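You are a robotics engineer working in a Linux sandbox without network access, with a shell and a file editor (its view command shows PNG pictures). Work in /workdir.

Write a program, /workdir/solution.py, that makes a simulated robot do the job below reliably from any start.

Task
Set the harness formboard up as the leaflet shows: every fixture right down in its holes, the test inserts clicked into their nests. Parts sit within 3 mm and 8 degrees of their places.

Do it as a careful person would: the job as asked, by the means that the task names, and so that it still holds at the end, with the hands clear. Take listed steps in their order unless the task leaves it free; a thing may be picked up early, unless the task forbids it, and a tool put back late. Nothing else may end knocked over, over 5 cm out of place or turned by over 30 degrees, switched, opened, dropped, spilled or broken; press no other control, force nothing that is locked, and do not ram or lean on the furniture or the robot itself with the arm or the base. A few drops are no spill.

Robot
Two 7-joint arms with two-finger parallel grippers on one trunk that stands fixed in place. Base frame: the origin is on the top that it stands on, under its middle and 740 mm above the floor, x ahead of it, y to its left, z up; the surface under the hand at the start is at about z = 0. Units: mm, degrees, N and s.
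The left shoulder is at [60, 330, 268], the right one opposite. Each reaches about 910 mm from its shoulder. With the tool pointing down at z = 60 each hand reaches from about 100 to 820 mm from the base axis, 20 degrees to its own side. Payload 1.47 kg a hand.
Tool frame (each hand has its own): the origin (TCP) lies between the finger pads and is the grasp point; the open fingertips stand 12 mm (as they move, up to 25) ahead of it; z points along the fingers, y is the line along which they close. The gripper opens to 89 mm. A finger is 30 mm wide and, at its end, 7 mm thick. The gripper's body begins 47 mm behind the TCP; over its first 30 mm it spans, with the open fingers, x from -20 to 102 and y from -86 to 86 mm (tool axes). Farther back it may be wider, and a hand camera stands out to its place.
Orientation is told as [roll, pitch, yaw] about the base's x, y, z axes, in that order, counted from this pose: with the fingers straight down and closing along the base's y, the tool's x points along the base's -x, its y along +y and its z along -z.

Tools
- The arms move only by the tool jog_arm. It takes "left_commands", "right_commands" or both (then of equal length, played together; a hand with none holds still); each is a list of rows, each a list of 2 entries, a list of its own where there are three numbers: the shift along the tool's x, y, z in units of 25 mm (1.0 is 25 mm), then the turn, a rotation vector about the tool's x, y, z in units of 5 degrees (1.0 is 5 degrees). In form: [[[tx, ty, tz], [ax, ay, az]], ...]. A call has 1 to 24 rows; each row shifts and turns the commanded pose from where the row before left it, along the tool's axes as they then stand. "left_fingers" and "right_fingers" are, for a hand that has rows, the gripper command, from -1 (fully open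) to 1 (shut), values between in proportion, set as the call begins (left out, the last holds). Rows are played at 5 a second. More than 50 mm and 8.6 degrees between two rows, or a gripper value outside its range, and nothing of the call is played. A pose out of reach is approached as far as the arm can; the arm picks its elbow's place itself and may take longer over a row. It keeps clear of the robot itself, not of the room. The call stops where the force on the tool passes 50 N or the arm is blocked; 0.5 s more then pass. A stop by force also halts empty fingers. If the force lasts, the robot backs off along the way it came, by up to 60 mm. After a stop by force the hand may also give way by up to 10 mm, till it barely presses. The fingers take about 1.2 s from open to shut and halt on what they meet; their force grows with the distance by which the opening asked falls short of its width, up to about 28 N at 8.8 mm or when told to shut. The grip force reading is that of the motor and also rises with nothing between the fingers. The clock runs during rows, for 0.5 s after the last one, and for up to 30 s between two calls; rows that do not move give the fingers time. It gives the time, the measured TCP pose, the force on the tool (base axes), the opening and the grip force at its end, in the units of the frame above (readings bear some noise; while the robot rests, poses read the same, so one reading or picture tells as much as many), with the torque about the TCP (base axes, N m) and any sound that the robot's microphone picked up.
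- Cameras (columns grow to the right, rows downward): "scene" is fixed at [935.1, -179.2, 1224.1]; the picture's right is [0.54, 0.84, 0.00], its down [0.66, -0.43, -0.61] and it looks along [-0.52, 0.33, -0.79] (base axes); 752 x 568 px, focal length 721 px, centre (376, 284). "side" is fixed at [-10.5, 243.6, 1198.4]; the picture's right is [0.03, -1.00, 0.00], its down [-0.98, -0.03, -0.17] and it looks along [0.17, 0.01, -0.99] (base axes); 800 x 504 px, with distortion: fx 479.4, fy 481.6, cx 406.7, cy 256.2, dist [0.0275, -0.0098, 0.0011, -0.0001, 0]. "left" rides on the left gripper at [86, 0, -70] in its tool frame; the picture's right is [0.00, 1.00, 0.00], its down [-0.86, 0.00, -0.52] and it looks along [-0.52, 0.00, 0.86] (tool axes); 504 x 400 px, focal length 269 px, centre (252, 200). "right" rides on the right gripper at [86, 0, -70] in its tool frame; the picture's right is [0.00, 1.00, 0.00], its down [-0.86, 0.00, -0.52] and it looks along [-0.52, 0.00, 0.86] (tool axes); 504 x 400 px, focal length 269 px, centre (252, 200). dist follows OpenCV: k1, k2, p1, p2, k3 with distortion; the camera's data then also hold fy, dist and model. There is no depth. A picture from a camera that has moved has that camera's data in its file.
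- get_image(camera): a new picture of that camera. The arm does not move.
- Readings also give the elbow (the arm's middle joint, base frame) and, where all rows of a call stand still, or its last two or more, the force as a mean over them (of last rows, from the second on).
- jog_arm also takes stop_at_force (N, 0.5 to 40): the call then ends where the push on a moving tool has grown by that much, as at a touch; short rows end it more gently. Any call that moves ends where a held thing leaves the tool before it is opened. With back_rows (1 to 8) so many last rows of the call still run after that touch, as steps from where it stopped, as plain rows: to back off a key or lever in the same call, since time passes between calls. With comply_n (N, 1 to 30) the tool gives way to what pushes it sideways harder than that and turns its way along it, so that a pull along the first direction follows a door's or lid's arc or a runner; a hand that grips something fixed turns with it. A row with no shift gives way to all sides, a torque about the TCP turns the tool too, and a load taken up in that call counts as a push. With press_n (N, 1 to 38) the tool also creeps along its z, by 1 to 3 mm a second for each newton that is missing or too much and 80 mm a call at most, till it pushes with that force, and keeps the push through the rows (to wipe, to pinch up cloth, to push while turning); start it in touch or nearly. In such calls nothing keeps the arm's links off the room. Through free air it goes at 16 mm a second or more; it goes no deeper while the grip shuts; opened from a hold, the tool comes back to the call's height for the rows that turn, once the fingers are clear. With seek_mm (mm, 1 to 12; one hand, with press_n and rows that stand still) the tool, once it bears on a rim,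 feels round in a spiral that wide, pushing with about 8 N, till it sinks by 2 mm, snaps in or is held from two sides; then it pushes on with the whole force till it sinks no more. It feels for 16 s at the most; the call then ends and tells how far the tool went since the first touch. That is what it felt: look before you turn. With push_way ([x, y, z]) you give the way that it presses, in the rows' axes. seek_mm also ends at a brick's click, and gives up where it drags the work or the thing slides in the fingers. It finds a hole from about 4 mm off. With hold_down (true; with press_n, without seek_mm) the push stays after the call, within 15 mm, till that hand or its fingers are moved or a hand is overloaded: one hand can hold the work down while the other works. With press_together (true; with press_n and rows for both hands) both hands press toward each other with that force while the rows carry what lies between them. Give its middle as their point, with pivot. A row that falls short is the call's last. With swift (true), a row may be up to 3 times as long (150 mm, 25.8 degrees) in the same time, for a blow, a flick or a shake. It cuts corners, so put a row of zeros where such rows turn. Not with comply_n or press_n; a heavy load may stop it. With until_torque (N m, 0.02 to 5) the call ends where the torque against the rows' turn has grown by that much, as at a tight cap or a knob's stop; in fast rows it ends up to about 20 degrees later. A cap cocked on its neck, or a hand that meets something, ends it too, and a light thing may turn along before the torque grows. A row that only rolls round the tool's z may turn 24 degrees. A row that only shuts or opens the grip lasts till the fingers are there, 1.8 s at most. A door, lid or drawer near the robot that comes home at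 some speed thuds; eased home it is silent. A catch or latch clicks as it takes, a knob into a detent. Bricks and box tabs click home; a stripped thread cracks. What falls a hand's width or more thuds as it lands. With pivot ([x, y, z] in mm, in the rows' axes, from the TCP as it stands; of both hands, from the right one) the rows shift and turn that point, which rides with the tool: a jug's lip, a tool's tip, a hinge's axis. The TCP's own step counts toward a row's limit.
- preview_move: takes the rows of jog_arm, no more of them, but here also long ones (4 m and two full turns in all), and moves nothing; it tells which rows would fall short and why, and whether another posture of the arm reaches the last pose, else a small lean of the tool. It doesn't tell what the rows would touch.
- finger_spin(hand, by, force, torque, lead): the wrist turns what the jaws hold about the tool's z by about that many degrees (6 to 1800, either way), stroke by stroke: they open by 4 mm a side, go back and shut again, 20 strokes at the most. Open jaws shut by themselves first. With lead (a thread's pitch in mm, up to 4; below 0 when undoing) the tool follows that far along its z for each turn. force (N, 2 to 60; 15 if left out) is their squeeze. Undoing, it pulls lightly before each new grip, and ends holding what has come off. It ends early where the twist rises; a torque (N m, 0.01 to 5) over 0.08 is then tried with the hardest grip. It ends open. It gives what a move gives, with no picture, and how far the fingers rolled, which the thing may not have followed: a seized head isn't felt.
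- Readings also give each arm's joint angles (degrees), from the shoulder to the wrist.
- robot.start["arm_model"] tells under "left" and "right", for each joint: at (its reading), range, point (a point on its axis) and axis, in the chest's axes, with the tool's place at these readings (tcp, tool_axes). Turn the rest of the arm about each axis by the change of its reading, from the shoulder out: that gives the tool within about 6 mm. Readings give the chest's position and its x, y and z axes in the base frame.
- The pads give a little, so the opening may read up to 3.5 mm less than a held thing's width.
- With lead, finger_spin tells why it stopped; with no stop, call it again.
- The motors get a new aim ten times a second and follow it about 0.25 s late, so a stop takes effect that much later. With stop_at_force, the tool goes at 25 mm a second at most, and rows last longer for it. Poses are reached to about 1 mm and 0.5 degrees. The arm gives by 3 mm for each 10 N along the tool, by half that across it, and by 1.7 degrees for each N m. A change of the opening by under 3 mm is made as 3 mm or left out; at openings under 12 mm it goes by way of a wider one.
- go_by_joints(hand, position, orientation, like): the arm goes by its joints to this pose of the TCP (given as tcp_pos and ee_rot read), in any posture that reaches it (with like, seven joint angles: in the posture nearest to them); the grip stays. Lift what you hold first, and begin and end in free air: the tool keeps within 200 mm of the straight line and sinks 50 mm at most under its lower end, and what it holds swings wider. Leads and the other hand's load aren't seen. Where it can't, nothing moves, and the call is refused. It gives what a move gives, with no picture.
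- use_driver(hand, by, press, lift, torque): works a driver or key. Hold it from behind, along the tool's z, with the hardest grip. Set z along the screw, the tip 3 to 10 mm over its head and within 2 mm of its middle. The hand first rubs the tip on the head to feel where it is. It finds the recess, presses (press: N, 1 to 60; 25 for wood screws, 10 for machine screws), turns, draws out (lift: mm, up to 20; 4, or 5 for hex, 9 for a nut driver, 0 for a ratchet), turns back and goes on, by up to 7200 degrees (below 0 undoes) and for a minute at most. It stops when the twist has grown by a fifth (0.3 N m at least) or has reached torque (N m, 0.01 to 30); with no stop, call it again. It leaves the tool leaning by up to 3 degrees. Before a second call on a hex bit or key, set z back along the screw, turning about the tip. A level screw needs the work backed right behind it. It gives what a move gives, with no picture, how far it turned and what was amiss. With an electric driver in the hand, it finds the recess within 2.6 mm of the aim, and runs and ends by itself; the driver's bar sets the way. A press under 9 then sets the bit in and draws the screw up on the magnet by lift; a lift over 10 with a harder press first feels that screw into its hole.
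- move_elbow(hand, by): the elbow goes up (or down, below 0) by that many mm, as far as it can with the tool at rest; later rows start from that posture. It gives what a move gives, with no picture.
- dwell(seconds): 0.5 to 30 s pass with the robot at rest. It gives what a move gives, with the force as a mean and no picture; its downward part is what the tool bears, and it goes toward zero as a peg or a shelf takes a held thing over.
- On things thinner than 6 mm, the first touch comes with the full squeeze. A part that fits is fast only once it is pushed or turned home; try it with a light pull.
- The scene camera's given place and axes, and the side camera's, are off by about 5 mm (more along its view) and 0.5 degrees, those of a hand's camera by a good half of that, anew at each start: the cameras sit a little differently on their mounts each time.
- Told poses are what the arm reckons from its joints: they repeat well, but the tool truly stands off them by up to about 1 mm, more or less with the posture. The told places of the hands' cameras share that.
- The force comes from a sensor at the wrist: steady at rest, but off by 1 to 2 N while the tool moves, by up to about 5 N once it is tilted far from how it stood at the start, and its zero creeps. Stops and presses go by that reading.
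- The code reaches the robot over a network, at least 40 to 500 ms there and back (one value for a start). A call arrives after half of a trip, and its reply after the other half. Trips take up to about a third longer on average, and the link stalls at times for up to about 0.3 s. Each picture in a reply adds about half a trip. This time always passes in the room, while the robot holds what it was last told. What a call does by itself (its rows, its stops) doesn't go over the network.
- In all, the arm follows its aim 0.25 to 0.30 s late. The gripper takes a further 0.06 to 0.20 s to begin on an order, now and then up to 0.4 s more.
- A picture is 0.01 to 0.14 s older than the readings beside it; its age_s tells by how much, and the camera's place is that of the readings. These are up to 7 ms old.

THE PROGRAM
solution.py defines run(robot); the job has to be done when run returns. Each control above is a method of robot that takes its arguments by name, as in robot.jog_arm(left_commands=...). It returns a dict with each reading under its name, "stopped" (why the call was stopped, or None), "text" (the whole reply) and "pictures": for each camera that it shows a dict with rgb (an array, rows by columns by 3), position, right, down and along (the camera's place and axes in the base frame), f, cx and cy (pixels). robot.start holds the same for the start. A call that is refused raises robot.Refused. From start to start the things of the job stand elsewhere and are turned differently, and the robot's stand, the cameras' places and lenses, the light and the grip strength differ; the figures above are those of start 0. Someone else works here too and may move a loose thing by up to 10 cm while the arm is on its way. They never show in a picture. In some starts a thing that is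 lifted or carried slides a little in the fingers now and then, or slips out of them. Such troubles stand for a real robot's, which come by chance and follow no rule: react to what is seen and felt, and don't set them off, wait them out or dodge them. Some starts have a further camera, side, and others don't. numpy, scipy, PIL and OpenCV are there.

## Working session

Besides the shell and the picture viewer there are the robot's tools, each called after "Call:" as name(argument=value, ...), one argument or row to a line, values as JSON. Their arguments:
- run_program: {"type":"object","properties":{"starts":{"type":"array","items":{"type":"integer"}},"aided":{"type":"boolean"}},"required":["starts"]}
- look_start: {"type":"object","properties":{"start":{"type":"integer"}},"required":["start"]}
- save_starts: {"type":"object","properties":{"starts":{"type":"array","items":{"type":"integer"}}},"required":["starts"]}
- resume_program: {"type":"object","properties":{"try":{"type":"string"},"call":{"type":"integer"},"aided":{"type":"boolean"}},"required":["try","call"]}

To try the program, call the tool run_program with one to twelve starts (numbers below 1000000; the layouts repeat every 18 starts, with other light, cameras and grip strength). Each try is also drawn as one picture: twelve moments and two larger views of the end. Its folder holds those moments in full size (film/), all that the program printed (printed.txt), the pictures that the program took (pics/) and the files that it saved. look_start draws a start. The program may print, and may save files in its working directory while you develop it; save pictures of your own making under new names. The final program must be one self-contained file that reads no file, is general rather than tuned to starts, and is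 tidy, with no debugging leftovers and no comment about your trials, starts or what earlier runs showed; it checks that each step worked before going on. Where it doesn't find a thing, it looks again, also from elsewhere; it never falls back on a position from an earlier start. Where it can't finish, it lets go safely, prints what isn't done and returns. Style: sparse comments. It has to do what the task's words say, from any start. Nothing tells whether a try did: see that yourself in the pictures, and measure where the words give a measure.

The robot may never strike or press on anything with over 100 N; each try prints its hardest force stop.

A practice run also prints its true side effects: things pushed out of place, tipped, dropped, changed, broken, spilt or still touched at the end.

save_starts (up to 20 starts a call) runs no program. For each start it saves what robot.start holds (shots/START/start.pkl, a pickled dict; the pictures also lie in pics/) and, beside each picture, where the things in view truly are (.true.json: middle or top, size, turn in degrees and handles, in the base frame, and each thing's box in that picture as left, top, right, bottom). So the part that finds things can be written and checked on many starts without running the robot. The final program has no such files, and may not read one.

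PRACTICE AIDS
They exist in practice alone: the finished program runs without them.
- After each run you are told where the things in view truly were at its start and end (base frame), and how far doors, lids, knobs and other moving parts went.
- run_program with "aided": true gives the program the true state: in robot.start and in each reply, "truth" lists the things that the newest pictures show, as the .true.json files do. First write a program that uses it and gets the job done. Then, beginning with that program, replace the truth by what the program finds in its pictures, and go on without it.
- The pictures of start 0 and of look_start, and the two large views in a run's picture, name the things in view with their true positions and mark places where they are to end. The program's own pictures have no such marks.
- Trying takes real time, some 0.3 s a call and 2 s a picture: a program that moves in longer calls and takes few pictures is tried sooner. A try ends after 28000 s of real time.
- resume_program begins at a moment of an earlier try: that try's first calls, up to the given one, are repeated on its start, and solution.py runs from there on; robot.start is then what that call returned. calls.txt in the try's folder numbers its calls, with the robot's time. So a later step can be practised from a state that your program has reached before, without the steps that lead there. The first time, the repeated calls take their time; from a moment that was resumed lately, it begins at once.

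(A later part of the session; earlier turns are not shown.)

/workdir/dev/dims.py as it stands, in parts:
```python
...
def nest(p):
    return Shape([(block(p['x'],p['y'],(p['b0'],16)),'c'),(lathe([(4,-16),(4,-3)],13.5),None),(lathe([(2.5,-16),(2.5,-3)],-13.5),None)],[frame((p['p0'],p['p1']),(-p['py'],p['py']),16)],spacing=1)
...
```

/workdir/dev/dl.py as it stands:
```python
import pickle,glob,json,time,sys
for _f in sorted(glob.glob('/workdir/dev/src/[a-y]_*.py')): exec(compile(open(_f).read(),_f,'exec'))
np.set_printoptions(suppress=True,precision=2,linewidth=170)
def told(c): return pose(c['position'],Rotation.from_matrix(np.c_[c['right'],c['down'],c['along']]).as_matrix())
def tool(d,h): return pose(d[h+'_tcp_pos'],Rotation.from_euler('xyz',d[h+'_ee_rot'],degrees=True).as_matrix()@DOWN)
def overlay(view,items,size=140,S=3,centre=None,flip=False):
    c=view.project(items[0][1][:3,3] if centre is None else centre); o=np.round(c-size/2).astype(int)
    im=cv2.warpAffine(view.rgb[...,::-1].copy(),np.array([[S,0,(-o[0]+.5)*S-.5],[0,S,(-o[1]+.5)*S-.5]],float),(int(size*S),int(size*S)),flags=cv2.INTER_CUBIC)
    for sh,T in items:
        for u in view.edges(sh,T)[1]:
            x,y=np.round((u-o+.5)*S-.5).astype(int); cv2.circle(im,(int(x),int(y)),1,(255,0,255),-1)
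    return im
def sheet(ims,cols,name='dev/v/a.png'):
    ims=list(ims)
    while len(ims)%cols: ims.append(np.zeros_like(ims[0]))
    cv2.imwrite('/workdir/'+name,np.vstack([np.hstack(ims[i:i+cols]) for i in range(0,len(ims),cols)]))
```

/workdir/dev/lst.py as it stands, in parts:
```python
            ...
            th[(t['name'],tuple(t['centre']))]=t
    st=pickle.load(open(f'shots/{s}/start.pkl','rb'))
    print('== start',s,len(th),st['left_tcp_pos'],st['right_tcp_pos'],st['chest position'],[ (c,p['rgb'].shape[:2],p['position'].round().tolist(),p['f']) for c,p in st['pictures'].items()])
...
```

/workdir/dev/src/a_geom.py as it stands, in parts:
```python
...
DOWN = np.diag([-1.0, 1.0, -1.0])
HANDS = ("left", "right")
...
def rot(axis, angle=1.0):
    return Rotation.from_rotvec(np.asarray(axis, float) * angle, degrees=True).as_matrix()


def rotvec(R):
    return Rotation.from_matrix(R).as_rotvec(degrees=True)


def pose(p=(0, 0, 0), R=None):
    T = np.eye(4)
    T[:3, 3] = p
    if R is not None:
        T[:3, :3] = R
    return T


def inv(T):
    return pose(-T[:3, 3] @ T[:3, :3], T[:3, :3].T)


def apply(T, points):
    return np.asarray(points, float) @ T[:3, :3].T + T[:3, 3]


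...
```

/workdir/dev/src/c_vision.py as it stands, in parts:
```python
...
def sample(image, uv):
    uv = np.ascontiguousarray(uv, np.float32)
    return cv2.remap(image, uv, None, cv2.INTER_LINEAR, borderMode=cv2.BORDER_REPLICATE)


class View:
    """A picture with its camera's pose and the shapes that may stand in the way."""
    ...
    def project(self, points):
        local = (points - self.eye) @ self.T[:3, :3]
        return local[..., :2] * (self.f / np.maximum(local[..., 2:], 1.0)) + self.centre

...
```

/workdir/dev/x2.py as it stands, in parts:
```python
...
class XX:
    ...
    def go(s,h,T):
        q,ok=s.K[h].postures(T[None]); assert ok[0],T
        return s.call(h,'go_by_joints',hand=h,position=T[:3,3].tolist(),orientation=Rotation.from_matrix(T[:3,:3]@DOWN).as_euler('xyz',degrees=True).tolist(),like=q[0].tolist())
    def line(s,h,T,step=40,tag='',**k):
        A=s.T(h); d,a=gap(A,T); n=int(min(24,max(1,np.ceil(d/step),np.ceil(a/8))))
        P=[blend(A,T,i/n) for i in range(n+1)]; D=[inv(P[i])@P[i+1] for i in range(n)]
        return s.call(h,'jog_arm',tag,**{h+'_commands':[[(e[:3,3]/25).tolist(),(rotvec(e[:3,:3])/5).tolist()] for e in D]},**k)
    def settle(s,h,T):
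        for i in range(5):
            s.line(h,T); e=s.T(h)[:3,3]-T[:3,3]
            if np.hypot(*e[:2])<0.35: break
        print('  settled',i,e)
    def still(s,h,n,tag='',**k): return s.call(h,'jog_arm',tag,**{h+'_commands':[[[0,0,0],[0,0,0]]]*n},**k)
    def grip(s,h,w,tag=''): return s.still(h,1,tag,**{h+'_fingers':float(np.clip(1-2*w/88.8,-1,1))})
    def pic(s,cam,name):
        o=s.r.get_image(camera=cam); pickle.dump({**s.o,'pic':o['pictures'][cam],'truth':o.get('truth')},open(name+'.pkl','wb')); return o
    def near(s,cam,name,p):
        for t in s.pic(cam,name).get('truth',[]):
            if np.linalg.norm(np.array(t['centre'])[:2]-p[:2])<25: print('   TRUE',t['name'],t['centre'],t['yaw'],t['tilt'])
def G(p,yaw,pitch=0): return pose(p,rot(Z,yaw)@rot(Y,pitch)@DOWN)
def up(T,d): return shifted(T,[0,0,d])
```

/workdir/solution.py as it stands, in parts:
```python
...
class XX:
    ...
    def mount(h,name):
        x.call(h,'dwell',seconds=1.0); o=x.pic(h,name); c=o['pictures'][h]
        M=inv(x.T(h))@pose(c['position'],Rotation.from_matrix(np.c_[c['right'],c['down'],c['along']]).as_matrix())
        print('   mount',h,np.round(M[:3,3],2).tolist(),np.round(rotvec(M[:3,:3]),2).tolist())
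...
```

```bash
cd /workdir; sed -e 's/stopped in row/SIR/; s/; the commanded pose.*got//; s/the force on the tool changed by as much as was asked/TOUCH/' runs/008_start0/printed.txt | grep -v settled | cut -c1-230
```

```text
grip [245.1, -74.9, 48.1] [0.4, -0.1, 179.6] F [-0.3, 0.0, 0.1] M [-0.01, -0.04, 0.01] w 48.1 27.4 t 18.2  
lift [245.0, -75.0, 67.6] [0.0, 0.2, -179.9] F [-0.3, 0.0, -0.8] M [0.01, -0.04, 0.0] w 48.1 27.9 t 20.5  
   mount right [85.8, 0.27, -70.5] [-24.38, -24.42, 87.57]
nest in, want 66.0 [199.8, 47.4, 65.8] [0.1, 0.1, 179.7] F [0.2, 0.0, 0.0] M [-0.09, -0.05, 0.01] w 48.1 27.3 t 36.2  
open [199.8, 47.4, 65.7] [0.1, 0.1, 179.7] F [-0.3, 0.3, 0.1] M [-0.05, -0.05, 0.0] w 60.0 0.1 t 37.7  
   TRUE yellow connector nest [200.0, 47.0, 32.0] -90.0 0
   mount right [85.92, 0.27, -70.25] [-24.46, -24.43, 87.56]
nest touch [199.7, 47.5, 72.1] [-0.3, -0.2, -179.8] F [0.0, 0.1, 0.3] M [0.0, -0.01, 0.0] w 0.0 21.9 t 50.0 SIR 15 (right hand): TOUCH 
press5 [199.9, 48.1, 72.4] [-0.4, 0.0, -179.8] F [-0.6, -1.3, 5.9] M [-0.08, -0.08, -0.01] w 0.0 22.3 t 51.8  
press15 [199.9, 48.3, 72.3] [-0.4, 0.0, -179.8] F [-2.1, -6.0, 15.4] M [-0.17, 0.0, 0.0] w 0.0 21.6 t 53.7  
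press30 [199.9, 48.4, 72.3] [-0.3, 0.0, -179.8] F [-4.8, -12.5, 30.0] M [-0.35, 0.04, -0.01] w 0.0 22.1 t 55.6  
   TRUE yellow connector nest [200.0, 47.0, 32.0] -90.0 0
grip [341.1, -249.0, 28.2] [0.0, 45.1, -101.7] F [-2.4, -1.6, 5.6] M [0.15, 0.03, 0.0] w 28.1 28.4 t 71.7  
lift [339.8, -248.2, 45.5] [0.2, 45.0, -102.1] F [-1.0, -0.4, -1.1] M [0.12, -0.12, -0.08] w 28.1 28.2 t 74.0  
   mount right [86.33, -0.33, -70.53] [-24.37, -24.55, 87.5]
   mount right [86.04, 0.5, -70.31] [-24.36, -24.41, 87.59]
ins in, want 79.1 [200.1, 25.7, 84.9] [0.1, -44.9, 89.5] F [-0.8, -0.6, -0.6] M [0.04, -0.07, -0.07] w 28.1 27.7 t 90.9 SIR 5 (right hand): TOUCH 
seek [199.7, 34.8, 85.7] [-0.3, -46.0, 90.0] F [-0.9, -0.3, 0.4] M [0.05, -0.04, -0.05] w 28.1 28.6 t 96.3 SIR 2 (right hand): it sank and bears again, or is held from two sides; the commanded pose is now the measured one 
back [200.4, 35.1, 85.3] [-0.3, -46.8, 90.2] F [-1.7, -6.5, 18.4] M [0.25, 0.17, 0.0] w 28.1 28.2 t 97.3  
open [200.4, 35.3, 85.3] [-0.4, -46.8, 90.3] F [-0.6, -0.5, -0.6] M [0.09, -0.07, -0.06] w 40.0 0.1 t 99.2  
   TRUE yellow connector nest [200.0, 47.0, 32.0] -90.0 0
   TRUE test insert [200.0, 40.0, 55.0] -90.0 50
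   mount right [86.0, 0.33, -70.79] [-24.42, -24.29, 87.61]
ins touch [197.1, 40.9, 98.5] [-0.5, 1.0, 90.1] F [-1.1, -1.6, 2.7] M [0.22, -0.13, -0.02] w 0.0 22.3 t 112.2 SIR 14 (right hand): the force on the tool passed its limit at 154 N (the readings are from after the stop); the command
press5 [199.4, 44.1, 96.2] [0.0, 0.4, 89.9] F [0.6, -0.3, 1.7] M [-0.01, 0.04, 0.01] w 0.0 22.1 t 114.6 SIR 5 (right hand): the force on the tool passed its limit at 74 N (the readings are from after the stop); the commanded pose 
press10 [198.3, 42.7, 96.7] [0.0, 0.6, 90.0] F [-0.5, -0.3, 0.5] M [0.02, -0.04, 0.0] w 0.0 22.2 t 115.5 SIR 1 (right hand): the force on the tool passed its limit at 85 N (the readings are from after the stop); the commanded pose
press15 [200.8, 49.3, 94.4] [-0.3, 0.2, 89.9] F [-0.1, 1.1, 0.3] M [-0.16, -0.04, -0.01] w 0.0 23.1 t 117.2 SIR 5 (right hand): the force on the tool passed its limit at 180 N (the readings are from after the stop); the commanded 
press20 [201.4, 52.7, 94.0] [-0.7, -0.3, 90.1] F [1.4, 1.9, 1.9] M [-0.17, 0.1, 0.0] w 0.0 22.5 t 118.5 SIR 3 (right hand): the force on the tool passed its limit at 50 N (the readings are from after the stop); the commanded pose 
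press25 [199.1, 58.9, 89.1] [-0.6, -0.4, 90.4] F [0.5, 1.6, 2.8] M [0.32, -0.17, 0.02] w 0.0 22.6 t 120.0 SIR 4 (right hand): the force on the tool passed its limit at 69 N (the readings are from after the stop); the commanded pos
press30 [200.7, 66.4, 72.5] [-0.9, -1.1, 90.6] F [-1.8, 2.9, 20.1] M [-0.14, 0.09, 0.02] w 0.0 22.7 t 121.9  {'stops so far': '6, the hardest at 180 N'}
press38 [200.7, 66.6, 72.3] [-0.9, -0.7, 90.6] F [-5.6, -5.9, 39.1] M [-0.62, 0.09, -0.01] w 0.0 22.2 t 123.7  {'stops so far': '6, the hardest at 180 N'}
   TRUE yellow connector nest [200.0, 47.0, 32.0] -89.0 0
grip [367.3, 509.6, 59.9] [-0.1, -0.1, 179.6] F [0.1, 0.9, -0.3] M [-0.11, 0.02, 0.01] w 9.9 27.6 t 146.0  {'stops so far': '6, the hardest at 180 N'}
lift [367.6, 510.1, 80.0] [-0.1, -0.2, -179.9] F [-0.5, 0.1, -0.4] M [-0.01, -0.08, 0.0] w 9.9 27.7 t 148.3  {'stops so far': '6, the hardest at 180 N'}
   mount left [86.88, -0.13, -70.15] [-24.44, -24.43, 87.53]
post in, want 82.0 [329.4, 157.4, 82.1] [0.1, 0.0, -179.9] F [-0.2, 0.3, -0.3] M [-0.04, -0.02, 0.0] w 9.9 28.1 t 158.6  {'stops so far': '6, the hardest at 180 N'}
open [329.5, 157.4, 82.1] [0.1, 0.0, -179.9] F [-0.3, 0.2, 0.0] M [-0.02, -0.04, 0.0] w 29.7 0.0 t 160.0  {'stops so far': '6, the hardest at 180 N'}
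   TRUE corner post [329.0, 158.0, 45.0] 135.0 0
   mount left [87.0, -0.33, -70.2] [-24.49, -24.4, 87.53]
post touch [329.7, 157.5, 98.7] [-0.3, 0.2, 179.6] F [0.3, 0.1, 0.9] M [-0.01, 0.0, 0.01] w 0.0 22.2 t 172.3 SIR 16 (left hand): TOUCH {'stops so far': '6, the hardest at 180 N'}
press5 [330.1, 157.1, 98.6] [-0.3, 0.3, 179.6] F [0.1, 0.1, 4.1] M [0.0, 0.0, 0.0] w 0.0 22.3 t 174.2  {'stops so far': '6, the hardest at 180 N'}
press15 [330.9, 156.6, 98.8] [-0.3, 0.4, 179.6] F [-3.8, 2.8, 15.7] M [0.05, 0.02, -0.01] w 0.0 22.5 t 176.0  {'stops so far': '6, the hardest at 180 N'}
press30 [334.2, 154.7, 99.0] [0.0, 0.8, 179.6] F [-5.3, 3.7, 31.1] M [0.13, 0.2, 0.0] w 0.0 22.2 t 177.9  {'stops so far': '6, the hardest at 180 N'}
   TRUE corner post [329.0, 158.0, 45.0] 135.0 0
grip [512.4, 686.5, 38.0] [-0.1, 0.0, 104.0] F [-0.3, 0.4, 0.2] M [-0.05, -0.01, 0.0] w 16.1 27.9 t 194.5  {'stops so far': '6, the hardest at 180 N'}
lift [512.9, 685.4, 58.4] [-0.1, 0.0, 104.0] F [-0.3, 0.4, -0.3] M [-0.05, -0.04, 0.01] w 16.1 28.2 t 196.8  {'stops so far': '6, the hardest at 180 N'}
   mount left [86.35, -1.03, -70.4] [-24.43, -24.41, 87.5]
orange in, want 60.0 [276.4, 374.9, 65.7] [-0.2, -0.2, 90.2] F [-0.4, 0.4, 0.1] M [-0.06, -0.08, 0.0] w 16.1 28.1 t 210.4 SIR 5 (left hand): TOUCH {'stops so far': '6, the hardest at 180 N'}
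seek [280.5, 379.3, 65.6] [0.2, 0.0, 90.2] F [-2.4, 1.2, 7.6] M [-0.03, 0.04, -0.02] w 16.1 27.7 t 227.8  {'stops so far': '6, the hardest at 180 N'}
back [282.8, 379.9, 65.8] [-0.1, -0.1, 90.2] F [-4.3, 0.9, 21.2] M [-0.27, 0.2, 0.0] w 16.1 28.0 t 228.9  {'stops so far': '6, the hardest at 180 N'}
open [283.1, 379.9, 65.7] [-0.1, -0.1, 90.2] F [-0.1, 0.9, -0.2] M [-0.13, -0.01, 0.01] w 29.9 0.1 t 231.4  {'stops so far': '6, the hardest at 180 N'}
   TRUE orange routing fork [283.0, 380.0, 60.0] 0.0 0
   mount left [85.97, -1.18, -70.66] [-24.41, -24.33, 87.53]
orange touch [275.9, 375.2, 98.3] [0.1, 0.0, -179.7] F [-0.2, 0.4, 0.0] M [-0.05, -0.03, 0.0] w 0.0 23.2 t 245.2  {'stops so far': '6, the hardest at 180 N'}
press5 [275.8, 375.4, 87.8] [0.1, 0.0, -179.6] F [-0.7, 0.5, 0.1] M [-0.07, -0.11, 0.01] w 0.0 22.6 t 247.1  {'stops so far': '6, the hardest at 180 N'}
press15 [275.8, 375.5, 58.5] [0.1, 0.0, -179.7] F [0.0, 0.2, 0.2] M [-0.03, -0.01, 0.01] w 0.0 22.7 t 249.0  {'stops so far': '6, the hardest at 180 N'}
press30 [276.3, 375.4, 52.5] [0.2, 0.0, -179.7] F [-11.7, -5.0, 28.3] M [-0.17, 0.15, -0.04] w 0.0 22.6 t 250.9  {'stops so far': '6, the hardest at 180 N'}
grip [345.0, 741.7, 37.4] [0.5, 0.2, 177.8] F [-0.4, 0.1, 0.3] M [-0.04, -0.05, 0.0] w 29.9 27.8 t 265.9  {'stops so far': '6, the hardest at 180 N'}
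lift [345.0, 741.7, 58.2] [-0.2, 0.0, 177.8] F [-0.2, 0.5, -0.5] M [-0.07, -0.02, 0.0] w 29.9 28.2 t 268.2  {'stops so far': '6, the hardest at 180 N'}
   mount left [85.9, -1.02, -70.3] [-24.44, -24.29, 87.56]
blue in, want 60.0 [350.0, 109.0, 60.4] [-0.1, 0.0, 90.0] F [-0.5, 0.5, -0.6] M [-0.05, -0.11, 0.0] w 29.9 27.6 t 283.3  {'stops so far': '6, the hardest at 180 N'}
open [350.0, 109.0, 60.4] [-0.1, 0.0, 90.0] F [-0.7, 0.4, -0.3] M [-0.05, -0.09, 0.0] w 46.0 0.1 t 285.0  {'stops so far': '6, the hardest at 180 N'}
   TRUE blue routing fork [350.0, 110.0, 48.0] 90.0 0
   mount left [86.18, -1.28, -70.35] [-24.46, -24.33, 87.57]
blue touch [349.8, 109.6, 103.6] [0.2, -0.1, 179.8] F [-0.5, 0.4, 0.7] M [-0.02, -0.05, -0.01] w 0.0 22.1 t 298.9 SIR 17 (left hand): TOUCH {'stops so far': '6, the hardest at 180 N'}
press5 [350.1, 109.4, 103.5] [0.3, 0.0, 179.8] F [-1.1, 1.1, 5.9] M [-0.01, -0.03, 0.0] w 0.0 22.4 t 300.8  {'stops so far': '6, the hardest at 180 N'}
press15 [350.1, 108.5, 103.5] [0.3, 0.1, 179.8] F [-4.9, 2.6, 14.9] M [-0.01, 0.06, 0.02] w 0.0 21.8 t 302.6  {'stops so far': '6, the hardest at 180 N'}
press30 [351.1, 106.6, 103.7] [0.5, 0.0, 179.6] F [-10.5, 3.8, 29.0] M [0.05, 0.33, 0.02] w 0.0 22.0 t 304.5  {'stops so far': '6, the hardest at 180 N'}
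   TRUE blue routing fork [350.0, 110.0, 48.0] 90.0 0
grip [252.3, -152.7, 47.6] [0.1, -0.1, 179.7] F [-0.2, -0.1, -0.3] M [0.0, -0.03, 0.0] w 26.9 27.5 t 325.6  {'stops so far': '6, the hardest at 180 N'}
lift [252.5, -152.2, 68.4] [0.1, 0.0, -179.8] F [-0.5, -0.2, -0.8] M [0.01, -0.07, 0.0] w 26.9 27.7 t 328.0  {'stops so far': '6, the hardest at 180 N'}
   mount right [85.9, 0.4, -70.6] [-24.43, -24.39, 87.55]
sleeve in, want 99.5 [329.3, 157.3, 100.2] [-0.3, 0.3, -179.9] F [0.0, 0.0, -0.2] M [0.0, 0.02, 0.0] w 26.9 27.6 t 340.9  {'stops so far': '6, the hardest at 180 N'}
open [329.2, 157.2, 100.1] [-0.2, 0.3, -179.9] F [-0.4, 0.0, -0.2] M [-0.02, -0.06, 0.01] w 40.0 0.0 t 342.4  {'stops so far': '6, the hardest at 180 N'}
   TRUE corner post [329.0, 158.0, 45.0] 135.0 0
   TRUE corner sleeve [329.0, 158.0, 51.0] -61.0 0
   mount right [85.75, 0.43, -70.8] [-24.48, -24.38, 87.57]
sleeve touch [328.8, 157.5, 89.1] [-0.1, -0.4, 179.6] F [0.0, -0.1, 0.4] M [0.0, 0.02, 0.0] w 14.0 0.9 t 354.1 SIR 14 (right hand): TOUCH {'stops so far': '6, the hardest at 180 N'}
press5 [328.9, 157.8, 89.1] [-0.1, -0.3, 179.6] F [-0.7, -1.1, 5.9] M [-0.09, 0.04, -0.01] w 14.0 0.5 t 356.0  {'stops so far': '6, the hardest at 180 N'}
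press15 [329.2, 158.6, 88.8] [-0.1, -0.2, 179.6] F [-2.4, -4.4, 14.2] M [-0.18, 0.03, -0.03] w 14.5 2.0 t 357.9  {'stops so far': '6, the hardest at 180 N'}
press30 [329.7, 159.9, 88.9] [-0.1, 0.1, 179.6] F [-5.5, -9.7, 29.1] M [-0.38, 0.22, -0.03] w 11.5 7.0 t 360.5  {'stops so far': '6, the hardest at 180 N'}
   TRUE corner post [330.0, 159.0, 45.0] 135.0 0
   TRUE corner sleeve [330.0, 159.0, 51.0] -61.0 0
```

View /workdir/runs/008_start0/film.png

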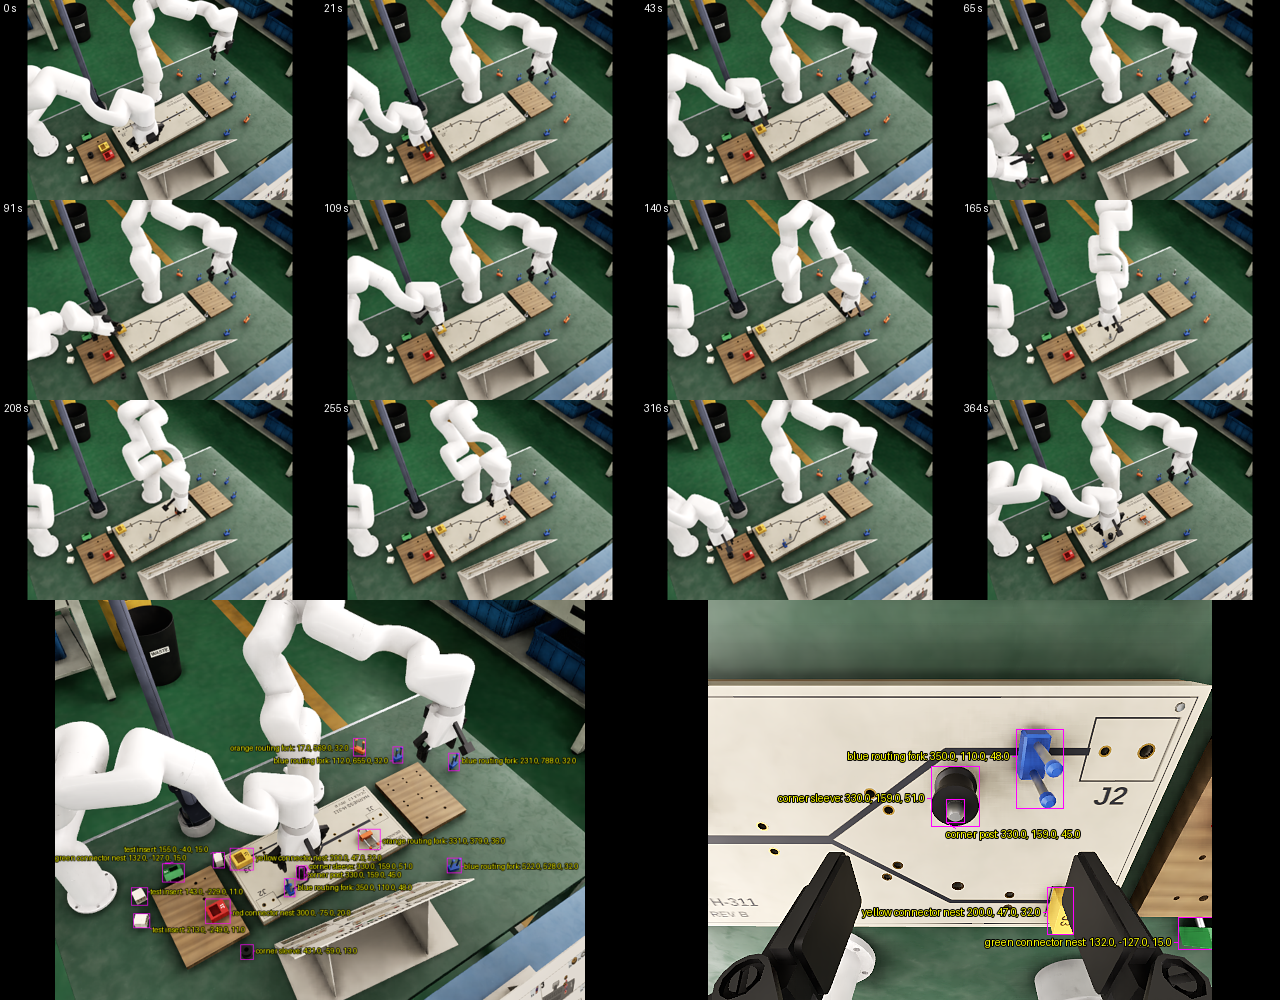

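```bash
cd /workdir
cat > dev/x1.py <<'E'
def run(robot):
    x=XX(robot); h='right'
    def snd(o): print('      ',[ (k,v) for k,v in o.items() if 'sound' in k or 'hear' in k or 'micro' in k])
    def pick(h,T,w,far=110):
        x.go(h,up(T,far)); x.grip(h,w); x.line(h,up(T,30)); x.settle(h,up(T,4)); x.line(h,T,stop_at_force=10); x.grip(h,0,'grip'); x.line(h,up(T,20),3,'lift'); x.line(h,up(T,far-10))
    def one(c,open_yaw,nest,name,yaw,pressyaw,mode):
        d=rot(Z,open_yaw)@X; Tp=pose(c,np.c_[Z,np.cross(d,Z),d])
        g=pose([0,0,0],rot(Y,45)@rot(Z,180)@DOWN); g[:3,3]=np.array([3,0,8])-g[:3,2]*21
        pick(h,Tp@g,44); x.pic(h,name+'Held')
        T=pose([nest[0],nest[1]-5,41],rot(Z,yaw))@g
        x.go(h,up(T,80)); x.line(h,up(T,16)); x.near(h,name+'Hover',T[:3,3]); x.settle(h,up(T,12))
        x.line(h,up(T,2),1.5,name+' in, want %.1f'%(T[2,3]+2),stop_at_force=4)
        if x.T(h)[2,3]>T[2,3]+4:
            o=x.still(h,2,'seek',press_n=5,seek_mm=4,push_way=(-x.T(h)[2,:3]).tolist()); snd(o)
        if mode=='held':
            for f in (8,14,20,26,32,38): snd(x.still(h,5,f'heldpress{f}',press_n=f,push_way=(-x.T(h)[2,:3]).tolist()))
        x.grip(h,40,'open'); x.line(h,up(T,90)); o=x.pic(h,name+'In')
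        t=[t for t in o['truth'] if 'insert' in t['name'] and np.hypot(t['centre'][0]-nest[0],t['centre'][1]-nest[1])<15]; print('  TRUE',t)
        if not t or t[0]['tilt']>3: return
        T=G([nest[0],nest[1]-5,t[0]['centre'][2]+15+24.3],pressyaw); x.go(h,up(T,60)); x.grip(h,0); x.line(h,up(T,6)); x.pic(h,name+'Pre')
        x.line(h,up(T,-4),1.5,name+' touch',stop_at_force=3)
        for f in (5,10,15,20,25,30,38):
            o=x.still(h,5,f'press{f}',press_n=f); snd(o)
        print(o['text'])
        x.line(h,up(T,60)); x.grip(h,89); x.near(h,name+'Pressed',T[:3,3])
        for k,(dx,dy,yw) in enumerate([(0,0,180),(0,-20,90),(30,0,135)]):
            x.go(h,G([nest[0]+dx,nest[1]+dy,120],yw)); x.pic(h,name+'V%d'%k)
    x.go('left',G([300,600,250],180))
    for a in (([345,-227,11.],-102,[245,-75],'a',-90,90,'free'),([213,-249,11.],-123,[300,-75],'b',-90,180,'held')):
        try: one(*a)
        except Exception as e: print('FAILED',repr(e)[:200])
E
cat dev/src/a_geom.py dev/src/d_kin.py dev/x2.py dev/x1.py > solution.py
cat > /tmp/t.py <<'E'
exec(open('/workdir/dev/dl.py').read())
for h,pat in (('left','bL*'),('right','bR*')):
    for f in sorted(glob.glob('/workdir/runs/005_start0/'+pat+'.pkl')):
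        d=pickle.load(open(f,'rb')); print(h,told(d['pic'])[:3,3]-apply(tool(d,h),[86,0,-70.4]),d[h+'_ee_rot'])
E
python3 /tmp/t.py
```

```text
left [0.36 0.23 0.3 ] [0.0, 29.9, -0.1]
left [ 0.48 -0.28  0.03] [0.3, 20.0, 60.2]
left [ 0.82 -0.07 -0.14] [0.3, 9.9, -60.1]
left [ 0.63  1.   -0.07] [-0.3, 19.9, -90.1]
left [1.29 0.54 0.23] [0.1, 19.9, -134.8]
left [ 0.83  0.58 -0.07] [-0.1, 20.2, -29.9]
right [-0.07 -0.48 -0.07] [-0.1, 26.0, -0.2]
right [-0.61 -0.71 -0.23] [0.5, 30.1, 0.4]
right [-0.64 -0.34  0.24] [0.0, 20.3, 45.0]
right [-0.8  -0.39 -0.24] [0.2, 9.9, -60.2]
right [-0.34 -0.9   0.23] [0.2, 20.2, 90.3]
right [-0.09 -0.69 -0.07] [-0.3, 19.9, 104.4]
right [-0.75 -0.34  0.05] [0.0, -0.1, 59.7]
```

Call:
run_program(
  starts=[0],
  aided=true,
)

```text
start 0: the program ran to its end; ended at 19 s after 11 calls; force stops 0; side effects: hb insert0 is still touched; picture: runs/009_start0/film.png
truly, at the start (base frame, mm): orange routing fork middle [17.0, 569.0, 32.0], turned 115.0 degrees; orange routing fork middle [513.0, 686.0, 32.0], turned 14.0 degrees; blue routing fork middle [345.0, 742.0, 32.0], turned 178.0 degrees; blue routing fork middle [522.0, 528.0, 32.0], turned 164.0 degrees; blue routing fork middle [112.0, 655.0, 32.0], turned -179.0 degrees; blue routing fork middle [231.0, 788.0, 32.0], turned -168.0 degrees; corner post middle [367.0, 510.0, 29.0], turned 129.0 degrees; corner sleeve middle [431.0, -59.0, 13.0], turned 53.0 degrees; corner post middle [132.0, 768.0, 29.0], turned 127.0 degrees; corner sleeve middle [252.0, -152.0, 29.0], turned -58.0 degrees; red connector nest middle [300.0, -75.0, 20.0], turned -90.0 degrees; green connector nest middle [132.0, -127.0, 15.0], turned 86.0 degrees; yellow connector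 nest middle [245.0, -75.0, 20.0], turned -90.0 degrees; test insert middle [345.0, -227.0, 11.0], turned 78.0 degrees; test insert middle [143.0, -229.0, 11.0], turned -178.0 degrees; test insert middle [213.0, -249.0, 11.0], turned -123.0 degrees
truly, at the end (base frame, mm): orange routing fork middle [17.0, 569.0, 32.0], turned 115.0 degrees; orange routing fork middle [513.0, 686.0, 32.0], turned 14.0 degrees; blue routing fork middle [345.0, 742.0, 32.0], turned 178.0 degrees; blue routing fork middle [522.0, 528.0, 32.0], turned 164.0 degrees; blue routing fork middle [112.0, 655.0, 32.0], turned -179.0 degrees; blue routing fork middle [231.0, 788.0, 32.0], turned -168.0 degrees; corner post middle [367.0, 510.0, 29.0], turned 129.0 degrees; corner sleeve middle [431.0, -59.0, 13.0], turned 53.0 degrees; corner post middle [132.0, 768.0, 29.0], turned 127.0 degrees; corner sleeve middle [252.0, -152.0, 29.0], turned -58.0 degrees; red connector nest middle [300.0, -75.0, 20.0], turned -90.0 degrees; green connector nest middle [132.0, -127.0, 15.0], turned 86.0 degrees; yellow connector nest middle [245.0, -75.0, 20.0], turned -90.0 degrees; test insert middle [345.0, -227.0, 111.0], turned 34.0 degrees; test insert middle [143.0, -229.0, 11.0], turned -178.0 degrees; test insert middle [213.0, -249.0, 11.0], turned -123.0 degrees
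  settled 1 [ 0.2  0.1 -0.1]
grip [339.5, -248.8, 29.2] [-0.1, 44.8, -102.1] F [-1.1, -0.4, -0.7] M [0.11, -0.13, -0.08] w 28.1 28.1 t 14.7  
lift [340.5, -250.1, 48.4] [0.2, 45.2, -101.9] F [-0.4, -0.4, -0.7] M [0.07, -0.06, -0.02] w 28.1 28.0 t 17.0  
FAILED AssertionError(array([[  0. ,  -1. ,  -0. , 245. ],
       [ -0.7,  -0. ,   0.7, -97.8],
       [ -0.7,   0. ,  -0.7, 143.8],
       [  0. ,   0. ,   0. ,   1. ]]))
FAILED AssertionError(array([[   0.4,    0.8,    0.4,  200.6],
       [   0.6,   -0.5,    0.6, -268.2],
       [   0.7,   -0. ,   -0.7,  138.8],
       [   0. ,    0. ,    0. ,    1. ]]))
```

```bash
cd /workdir; cat > dev/x1.py <<'E'
def run(robot):
    x=XX(robot); h='right'
    def snd(o):
        k={k:v for k,v in o.items() if not k.startswith(('left','right','chest')) and k not in('t','text','stopped','truth','pictures')}
    def pick(h,T,w,far=110):
        x.go(h,up(T,far)); x.grip(h,w); x.line(h,up(T,30)); x.settle(h,up(T,4)); x.line(h,T,stop_at_force=10); x.grip(h,0,'grip'); x.line(h,up(T,20),3,'lift'); x.line(h,up(T,far-10))
    tr=robot.start['truth']
    ins=[t for t in tr if 'insert' in t['name'] and t['tilt']==0][0]
    nest=[t for t in tr if 'nest' in t['name'] and t['tilt']==0 and t['centre'][2]==20][-1]['centre']
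    mode='held' if nest[1]>-300 else 'free'; print(ins,nest,mode); name='a'
    x.go('left',G([300,600,250],180))
    c=np.array(ins['centre']); yaw=ins['yaw']+180
    pick(h,G(c+[0,0,30],yaw),44); x.pic(h,name+'Held')
    T=G([nest[0],nest[1]-5,41+30],90)
    x.go(h,up(T,80)); x.line(h,up(T,16)); x.near(h,name+'Hover',T[:3,3]); x.settle(h,up(T,12))
    x.line(h,up(T,2),1.5,name+' in, want %.1f'%(T[2,3]+2),stop_at_force=4)
    if x.T(h)[2,3]>T[2,3]+4:
        o=x.still(h,2,'seek',press_n=5,seek_mm=4,push_way=(-x.T(h)[2,:3]).tolist()); snd(o)
    if mode=='held':
        for f in (5,10,15,20,26,32,38): snd(x.still(h,5,f'heldpress{f}',press_n=f))
    x.grip(h,40,'open'); x.line(h,up(T,90)); o=x.pic(h,name+'In')
    t=[t for t in o['truth'] if 'insert' in t['name'] and np.hypot(t['centre'][0]-nest[0],t['centre'][1]-nest[1])<15]; print('  TRUE',t)
    if not t or t[0]['tilt']>3: return
    T=G([nest[0],nest[1]-5,t[0]['centre'][2]+15+24.3],90); x.go(h,up(T,60)); x.grip(h,0); x.line(h,up(T,6)); x.pic(h,name+'Pre')
    x.line(h,up(T,-4),1.5,name+' touch',stop_at_force=3)
    for f in (5,10,15,20,25,30,38):
        o=x.still(h,5,f'press{f}',press_n=f); snd(o)
    print(o['text'])
    x.line(h,up(T,60)); x.grip(h,89); x.near(h,name+'Pressed',T[:3,3])
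    for k,(dx,dy,yw) in enumerate([(0,0,180),(0,-20,90),(30,0,135)]):
        x.go(h,G([nest[0]+dx,nest[1]+dy,120],yw)); x.pic(h,name+'V%d'%k)
E
cat dev/src/a_geom.py dev/src/d_kin.py dev/x2.py dev/x1.py > solution.py
```

```text
(no output)
```

Call:
run_program(
  starts=[14,17],
  aided=true,
)

```text
start 14: the program ran to its end; ended at 53 s after 41 calls; force stops 0; side effects: none; picture: runs/010_start14/film.png
truly, at the start (base frame, mm): orange routing fork middle [259.0, 314.0, 32.0], turned -20.0 degrees; orange routing fork middle [100.0, -33.0, 32.0], turned -59.0 degrees; blue routing fork middle [307.0, 68.0, 32.0], turned -104.0 degrees; blue routing fork middle [479.0, -8.0, 32.0], turned -19.0 degrees; blue routing fork middle [533.0, 150.0, 32.0], turned -121.0 degrees; blue routing fork middle [493.0, 215.0, 8.0], turned 37.0 degrees; corner post middle [80.0, 149.0, 29.0], turned -14.0 degrees; corner sleeve middle [455.0, -300.0, 13.0], turned -128.0 degrees; corner post middle [421.0, 268.0, 29.0], turned 56.0 degrees; corner sleeve middle [190.0, -387.0, 13.0], turned 15.0 degrees; red connector nest middle [466.0, -527.0, 15.0], turned -44.0 degrees; green connector nest middle [240.0, -525.0, 20.0], turned -90.0 degrees; yellow connector nest middle [295.0, -525.0, 20.0], turned -90.0 degrees; test insert middle [351.0, -682.0, 14.0], turned -63.0 degrees; test insert middle [234.0, -626.0, 27.0], turned 145.0 degrees; test insert middle [309.0, -605.0, 31.0], turned -117.0 degrees
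truly, at the end (base frame, mm): orange routing fork middle [259.0, 314.0, 32.0], turned -20.0 degrees; orange routing fork middle [100.0, -33.0, 32.0], turned -59.0 degrees; blue routing fork middle [307.0, 68.0, 32.0], turned -104.0 degrees; blue routing fork middle [479.0, -8.0, 32.0], turned -19.0 degrees; blue routing fork middle [533.0, 150.0, 32.0], turned -121.0 degrees; blue routing fork middle [493.0, 215.0, 8.0], turned 37.0 degrees; corner post middle [80.0, 149.0, 29.0], turned -14.0 degrees; corner sleeve middle [455.0, -300.0, 13.0], turned -128.0 degrees; corner post middle [421.0, 268.0, 29.0], turned 56.0 degrees; corner sleeve middle [190.0, -387.0, 13.0], turned 15.0 degrees; red connector nest middle [466.0, -527.0, 15.0], turned -44.0 degrees; green connector nest middle [240.0, -525.0, 20.0], turned -90.0 degrees; yellow connector nest middle [295.0, -525.0, 20.0], turned -90.0 degrees; test insert middle [351.0, -682.0, 14.0], turned -63.0 degrees; test insert middle [234.0, -626.0, 27.0], turned 145.0 degrees; test insert middle [295.0, -530.0, 40.0], turned -90.0 degrees
 TRUE yellow connector nest [295.0, -525.0, 20.0] -90.0 0
   TRUE test insert [295.0, -531.0, 56.0] -90.0 1
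  settled 1 [0.1 0.3 0.4]
a in, want 73.0 [294.8, -530.4, 72.4] [0.0, -0.3, 89.8] F [-0.1, 0.1, -0.3] M [-0.01, -0.02, 0.01] w 28.1 27.7 t 21.6  
open [294.8, -530.4, 72.4] [0.0, -0.3, 89.8] F [-0.1, 0.1, -0.2] M [-0.01, -0.02, 0.0] w 40.0 0.0 t 22.9  
  TRUE [{'name': 'test insert', 'centre': [295.0, -530.0, 41.0], 'size': [22.0, 28.0, 30.0], 'yaw': -90.0, 'tilt': 0, 'foot_top_z': [26.0, 56.0]}]
a touch [295.3, -530.3, 81.0] [0.0, 0.3, 89.7] F [-0.1, 0.2, 0.6] M [0.0, -0.01, 0.01] w 0.0 22.2 t 30.0 stopped in row 6 (right hand): the force on the tool changed by as much as was asked; the commanded pose now lies on the row's line, as far along as the tool got 
press5 [295.4, -530.3, 80.9] [-0.1, 0.3, 89.7] F [-0.4, 1.3, 4.6] M [0.06, 0.02, 0.01] w 0.0 21.7 t 31.6  
press10 [295.8, -530.5, 80.8] [-0.1, 0.1, 90.2] F [-1.8, 3.0, 9.8] M [0.09, 0.06, -0.02] w 0.0 22.4 t 33.4  
press15 [296.1, -530.8, 80.6] [0.0, 0.1, 90.1] F [-3.1, 4.2, 14.7] M [0.16, 0.13, -0.06] w 0.0 22.5 t 35.0  
press20 [296.0, -530.5, 79.7] [0.0, 0.0, 90.1] F [-5.1, 6.0, 20.2] M [0.18, 0.19, -0.03] w 0.0 22.4 t 36.7  {'heard': 'snap'}
press25 [296.0, -530.5, 79.7] [0.0, 0.0, 90.1] F [-6.9, 7.5, 25.4] M [0.21, 0.23, -0.03] w 0.0 22.2 t 38.4  
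press30 [296.1, -530.5, 79.7] [0.0, 0.0, 90.1] F [-8.7, 9.0, 30.5] M [0.27, 0.27, -0.04] w 0.0 21.4 t 40.0  
press38 [296.2, -530.5, 79.7] [0.0, -0.1, 90.0] F [-11.2, 11.4, 38.4] M [0.3, 0.35, -0.06] w 0.0 22.3 t 41.7  
t: 41.7
left_tcp_pos: [300.5, 599.6, 249.4]
left_ee_rot: [0.2, -0.2, 179.8]
left_contact_force: [-0.1, 0.1, -0.2]
left_mean force: [-0.05, 0.2, -0.18]
left_wrist_torque: [0.01, 0.01, 0.0]
left_width: 88.9
left_grip_force: 0.1
left_joint angles: [-47.5, -21.7, -0.6, 134.7, -0.3, 67.2, -48.1]
left_elbow: [19.1, 286.9, 560.1]
right_tcp_pos: [296.2, -530.5, 79.7]
right_ee_rot: [0.0, -0.1, 90.0]
right_contact_force: [-11.2, 11.4, 38.4]
right_mean force: [-11.14, 11.17, 37.48]
right_wrist_torque: [0.3, 0.35, -0.06]
right_width: 0.0
right_grip_force: 22.3
right_joint angles: [-38.7, -14.7, -1.8, 160.2, -0.8, 34.5, 50.2]
right_elbow: [41.1, -317.1, 564.9]
right joints allow a turn about the tool's z of: [130.0, -270.0]
chest position: [-0.4, 0.0, 268.0]
chest axes: [[1.0, 0.0, 0.0004], [0.0, 1.0, -0.0007], [-0.0004, 0.0007, 1.0]]
   TRUE yellow connector nest [295.0, -525.0, 20.0] -90.0 0
   TRUE test insert [295.0, -530.0, 40.0] -90.0 0

start 17: the program ran to its end; ended at 69 s after 48 calls; force stops 0; side effects: none; picture: runs/010_start17/film.png
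truly, at the start (base frame, mm): orange routing fork middle [527.0, 321.0, 32.0], turned -176.0 degrees; orange routing fork middle [427.0, 567.0, 32.0], turned -116.0 degrees; blue routing fork middle [148.0, 155.0, 32.0], turned 103.0 degrees; blue routing fork middle [340.0, 361.0, 32.0], turned -40.0 degrees; blue routing fork middle [349.0, 570.0, 32.0], turned -151.0 degrees; blue routing fork middle [80.0, 435.0, 32.0], turned -127.0 degrees; corner post middle [498.0, 409.0, 29.0], turned 63.0 degrees; corner sleeve middle [214.0, -407.0, 13.0], turned 83.0 degrees; corner post middle [562.0, 472.0, 29.0], turned -87.0 degrees; corner sleeve middle [463.0, -310.0, 13.0], turned -88.0 degrees; red connector nest middle [350.0, -225.0, 20.0], turned -90.0 degrees; green connector nest middle [148.0, -167.0, 16.0], turned 17.0 degrees; yellow connector nest middle [288.0, -164.0, 16.0], turned -180.0 degrees; test insert middle [364.0, -285.0, 27.0], turned -82.0 degrees; test insert middle [251.0, -260.0, 27.0], turned -67.0 degrees; test insert middle [303.0, -292.0, 31.0], turned -91.0 degrees
truly, at the end (base frame, mm): orange routing fork middle [527.0, 321.0, 32.0], turned -176.0 degrees; orange routing fork middle [427.0, 567.0, 32.0], turned -116.0 degrees; blue routing fork middle [148.0, 155.0, 32.0], turned 103.0 degrees; blue routing fork middle [340.0, 361.0, 32.0], turned -40.0 degrees; blue routing fork middle [349.0, 570.0, 32.0], turned -151.0 degrees; blue routing fork middle [80.0, 435.0, 32.0], turned -127.0 degrees; corner post middle [498.0, 409.0, 29.0], turned 63.0 degrees; corner post middle [562.0, 472.0, 29.0], turned -87.0 degrees; corner sleeve middle [463.0, -310.0, 13.0], turned -88.0 degrees; red connector nest middle [350.0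, -225.0, 20.0], turned -90.0 degrees; green connector nest middle [148.0, -167.0, 16.0], turned 17.0 degrees; yellow connector nest middle [288.0, -164.0, 16.0], turned -180.0 degrees; test insert middle [364.0, -285.0, 27.0], turned -82.0 degrees; test insert middle [251.0, -260.0, 27.0], turned -67.0 degrees; test insert middle [350.0, -230.0, 40.0], turned -90.0 degrees; leaflet middle [591.0, 28.0, 133.0], turned -94.0 degrees
8.0 27.2 t 33.8  {'heard': 'snap'}
heldpress32 [350.9, -229.7, 70.3] [0.1, -0.2, 90.1] F [-12.4, -4.3, 31.6] M [-0.06, 0.39, -0.06] w 28.0 28.2 t 35.5  
heldpress38 [351.0, -229.3, 67.9] [0.1, -0.1, 90.1] F [-14.2, -4.1, 36.5] M [-0.12, 0.45, -0.04] w 28.0 27.8 t 37.2  
open [350.8, -229.3, 67.8] [0.2, -0.2, 90.1] F [0.1, 0.2, 0.3] M [-0.01, 0.01, 0.0] w 40.0 0.1 t 39.0  
  TRUE [{'name': 'test insert', 'centre': [350.0, -230.0, 40.0], 'size': [22.0, 28.0, 30.0], 'yaw': -90.0, 'tilt': 0, 'foot_top_z': [25.0, 55.0]}]
a touch [349.4, -230.2, 79.7] [-0.1, 0.2, 90.1] F [0.1, 0.1, 0.9] M [-0.01, 0.05, 0.01] w 0.0 22.7 t 46.3 stopped in row 6 (right hand): the force on the tool changed by as much as was asked; the commanded pose now lies on the row's line, as far along as the tool got 
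press5 [349.5, -230.2, 79.7] [-0.1, 0.2, 90.1] F [-1.8, -0.8, 5.3] M [0.02, 0.1, 0.02] w 0.0 21.9 t 48.0  
press10 [349.5, -230.1, 79.6] [-0.1, 0.2, 90.1] F [-3.3, -1.3, 8.7] M [-0.01, 0.15, 0.03] w 0.0 21.9 t 49.6  
press15 [349.5, -230.1, 79.6] [0.0, 0.2, 90.1] F [-5.8, -2.2, 13.8] M [-0.02, 0.21, 0.04] w 0.0 21.9 t 51.3  
press20 [349.6, -230.1, 79.6] [0.0, 0.2, 90.1] F [-8.4, -3.3, 19.4] M [0.01, 0.26, 0.04] w 0.0 21.4 t 53.0  
press25 [349.6, -230.1, 79.6] [0.0, 0.2, 90.1] F [-10.7, -3.9, 24.7] M [-0.05, 0.33, 0.04] w 0.0 22.1 t 54.7  
press30 [349.7, -230.0, 79.6] [0.1, 0.2, 90.1] F [-13.2, -4.8, 29.8] M [-0.06, 0.35, 0.03] w 0.0 22.0 t 56.4  
press38 [349.7, -230.0, 79.5] [0.1, 0.2, 90.1] F [-16.7, -6.2, 37.9] M [-0.09, 0.46, 0.04] w 0.0 22.2 t 58.0  
t: 58.0
left_tcp_pos: [300.0, 600.1, 249.6]
left_ee_rot: [-0.1, -0.1, -180.0]
left_contact_force: [0.4, 0.4, -0.2]
left_mean force: [0.48, 0.35, -0.19]
left_wrist_torque: [-0.06, 0.06, 0.0]
left_width: 88.8
left_grip_force: 0.0
left_joint angles: [-47.9, -21.8, -0.3, 134.9, -0.3, 66.9, -48.1]
left_elbow: [19.0, 285.0, 560.0]
right_tcp_pos: [349.7, -230.0, 79.5]
right_ee_rot: [0.1, 0.2, 90.1]
right_contact_force: [-16.7, -6.2, 37.9]
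right_mean force: [-16.61, -6.13, 37.69]
right_wrist_torque: [-0.09, 0.46, 0.04]
right_width: 0.0
right_grip_force: 22.2
right_joint angles: [17.4, -15.3, 1.9, 160.7, 0.6, 34.7, 108.6]
right_elbow: [34.1, -336.0, 565.0]
right joints allow a turn about the tool's z of: [70.0, -330.0]
chest position: [-0.1, 0.1, 267.9]
chest axes: [[1.0, 0.0, 0.0004], [0.0, 1.0, -0.0003], [-0.0004, 0.0003, 1.0]]
   TRUE red connector nest [350.0, -225.0, 20.0] -90.0 0
   TRUE test insert [350.0, -230.0, 40.0] -90.0 0
```

```bash
cd /workdir
cat > /tmp/t.py <<'E'
exec(open('/workdir/dev/dl.py').read())
CAL={'left':[-6.59,-4.58,-0.44,0.05,-0.18,-0.44],'right':[-0.43,-0.79,1.28,-0.06,0.15,-0.46]}
def V(f,h):
    d=pickle.load(open(f,'rb')); e=np.array(CAL[h]); return View(d['pic'],told(d['pic'])@pose(e[:3],rot(e[3:]).T))
B=pose([275.4,249.5,0],rot(Z,-0.3))
S=3; xs=np.arange(-125,125,1/S); ys=np.arange(-270,270,1/S)
P=apply(B,np.stack([*np.meshgrid(xs,ys,indexing='ij'),np.full((len(xs),len(ys)),28.2)],-1))
st=[]
for h,pat in (('left','bL*'),('right','bR*')):
    for f in sorted(glob.glob('/workdir/runs/005_start0/'+pat+'.pkl')):
        v=V(f,h); uv=v.project(P); im=sample(v.rgb,uv).astype(float)
        bad=(uv[...,0]<2)|(uv[...,0]>501)|(uv[...,1]<2)|(uv[...,1]>270)|(np.linalg.norm(P-v.eye,axis=2)>330)
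        im[bad]=np.nan; st.append(im)
im=np.nan_to_num(np.nanmedian(st,0)).astype(np.uint8)[...,::-1].copy()
for y in range(-250,251,50): cv2.line(im,(int((y+270)*S),0),(int((y+270)*S),20),(0,0,255),1); cv2.putText(im,str(y),(int((y+270)*S)+2,20),0,.5,(0,0,255),1)
for x in range(-100,101,25): cv2.line(im,(0,int((x+125)*S)),(20,int((x+125)*S)),(0,0,255),1); cv2.putText(im,str(x),(22,int((x+125)*S)),0,.5,(0,0,255),1)
cv2.imwrite('dev/v/a.png',im); np.save('/tmp/rect.npy',im)
import pickle
for s in range(0,18,3):
    d=pickle.load(open(f'shots/{s}/start.pkl','rb'))
    for h in HANDS:
        M=inv(tool(d,h))@told(d['pictures'][h]); print(s,h,M[:3,3],rotvec(M[:3,:3]),d['pictures'][h]['f'],d['pictures'][h]['rgb'].shape,[k for k in d['pictures']['scene']])
E
python3 /tmp/t.py 2>&1 | grep -v -i warn
```

```text
  im=np.nan_to_num(np.nanmedian(st,0)).astype(np.uint8)[...,::-1].copy()
0 left [ 85.4  -0.1 -70.2] [-24.44 -24.33  87.51] 269.1 (400, 504, 3) ['position', 'right', 'down', 'along', 'f', 'cx', 'cy', 'age_s', 'rgb']
0 right [ 86.52  -0.1  -70.25] [-24.43 -24.38  87.55] 269.1 (400, 504, 3) ['position', 'right', 'down', 'along', 'f', 'cx', 'cy', 'age_s', 'rgb']
3 left [ 87.    0.3 -70.1] [-24.35 -24.46  87.59] 269.1 (400, 504, 3) ['position', 'right', 'down', 'along', 'f', 'cx', 'cy', 'age_s', 'rgb']
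3 right [ 85.58  -0.1  -70.35] [-24.31 -24.43  87.57] 269.1 (400, 504, 3) ['position', 'right', 'down', 'along', 'f', 'cx', 'cy', 'age_s', 'rgb']
6 left [ 86.7   0.5 -70.1] [-24.35 -24.45  87.54] 269.1 (400, 504, 3) ['position', 'right', 'down', 'along', 'f', 'cx', 'cy', 'age_s', 'rgb']
6 right [ 86.1    0.02 -70.5 ] [-24.4  -24.48  87.57] 269.1 (400, 504, 3) ['position', 'right', 'down', 'along', 'f', 'cx', 'cy', 'age_s', 'rgb']
9 left [ 86.7  -0.4 -70.5] [-24.47 -24.34  87.58] 269.1 (400, 504, 3) ['position', 'right', 'down', 'along', 'f', 'cx', 'cy', 'age_s', 'rgb']
9 right [ 86.2   0.4 -70.4] [-24.46 -24.32  87.63] 269.1 (400, 504, 3) ['position', 'right', 'down', 'along', 'f', 'cx', 'cy', 'age_s', 'rgb']
12 left [ 86.82   0.75 -70.25] [-24.41 -24.52  87.67] 269.1 (400, 504, 3) ['position', 'right', 'down', 'along', 'f', 'cx', 'cy', 'age_s', 'rgb']
12 right [ 85.9    0.05 -70.4 ] [-24.4  -24.52  87.6 ] 269.1 (400, 504, 3) ['position', 'right', 'down', 'along', 'f', 'cx', 'cy', 'age_s', 'rgb']
15 left [ 85.8   0.1 -70.4] [-24.41 -24.39  87.57] 269.1 (400, 504, 3) ['position', 'right', 'down', 'along', 'f', 'cx', 'cy', 'age_s', 'rgb']
15 right [ 86.48  -0.4  -70.05] [-24.41 -24.36  87.65] 269.1 (400, 504, 3) ['position', 'right', 'down', 'along', 'f', 'cx', 'cy', 'age_s', 'rgb']
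```

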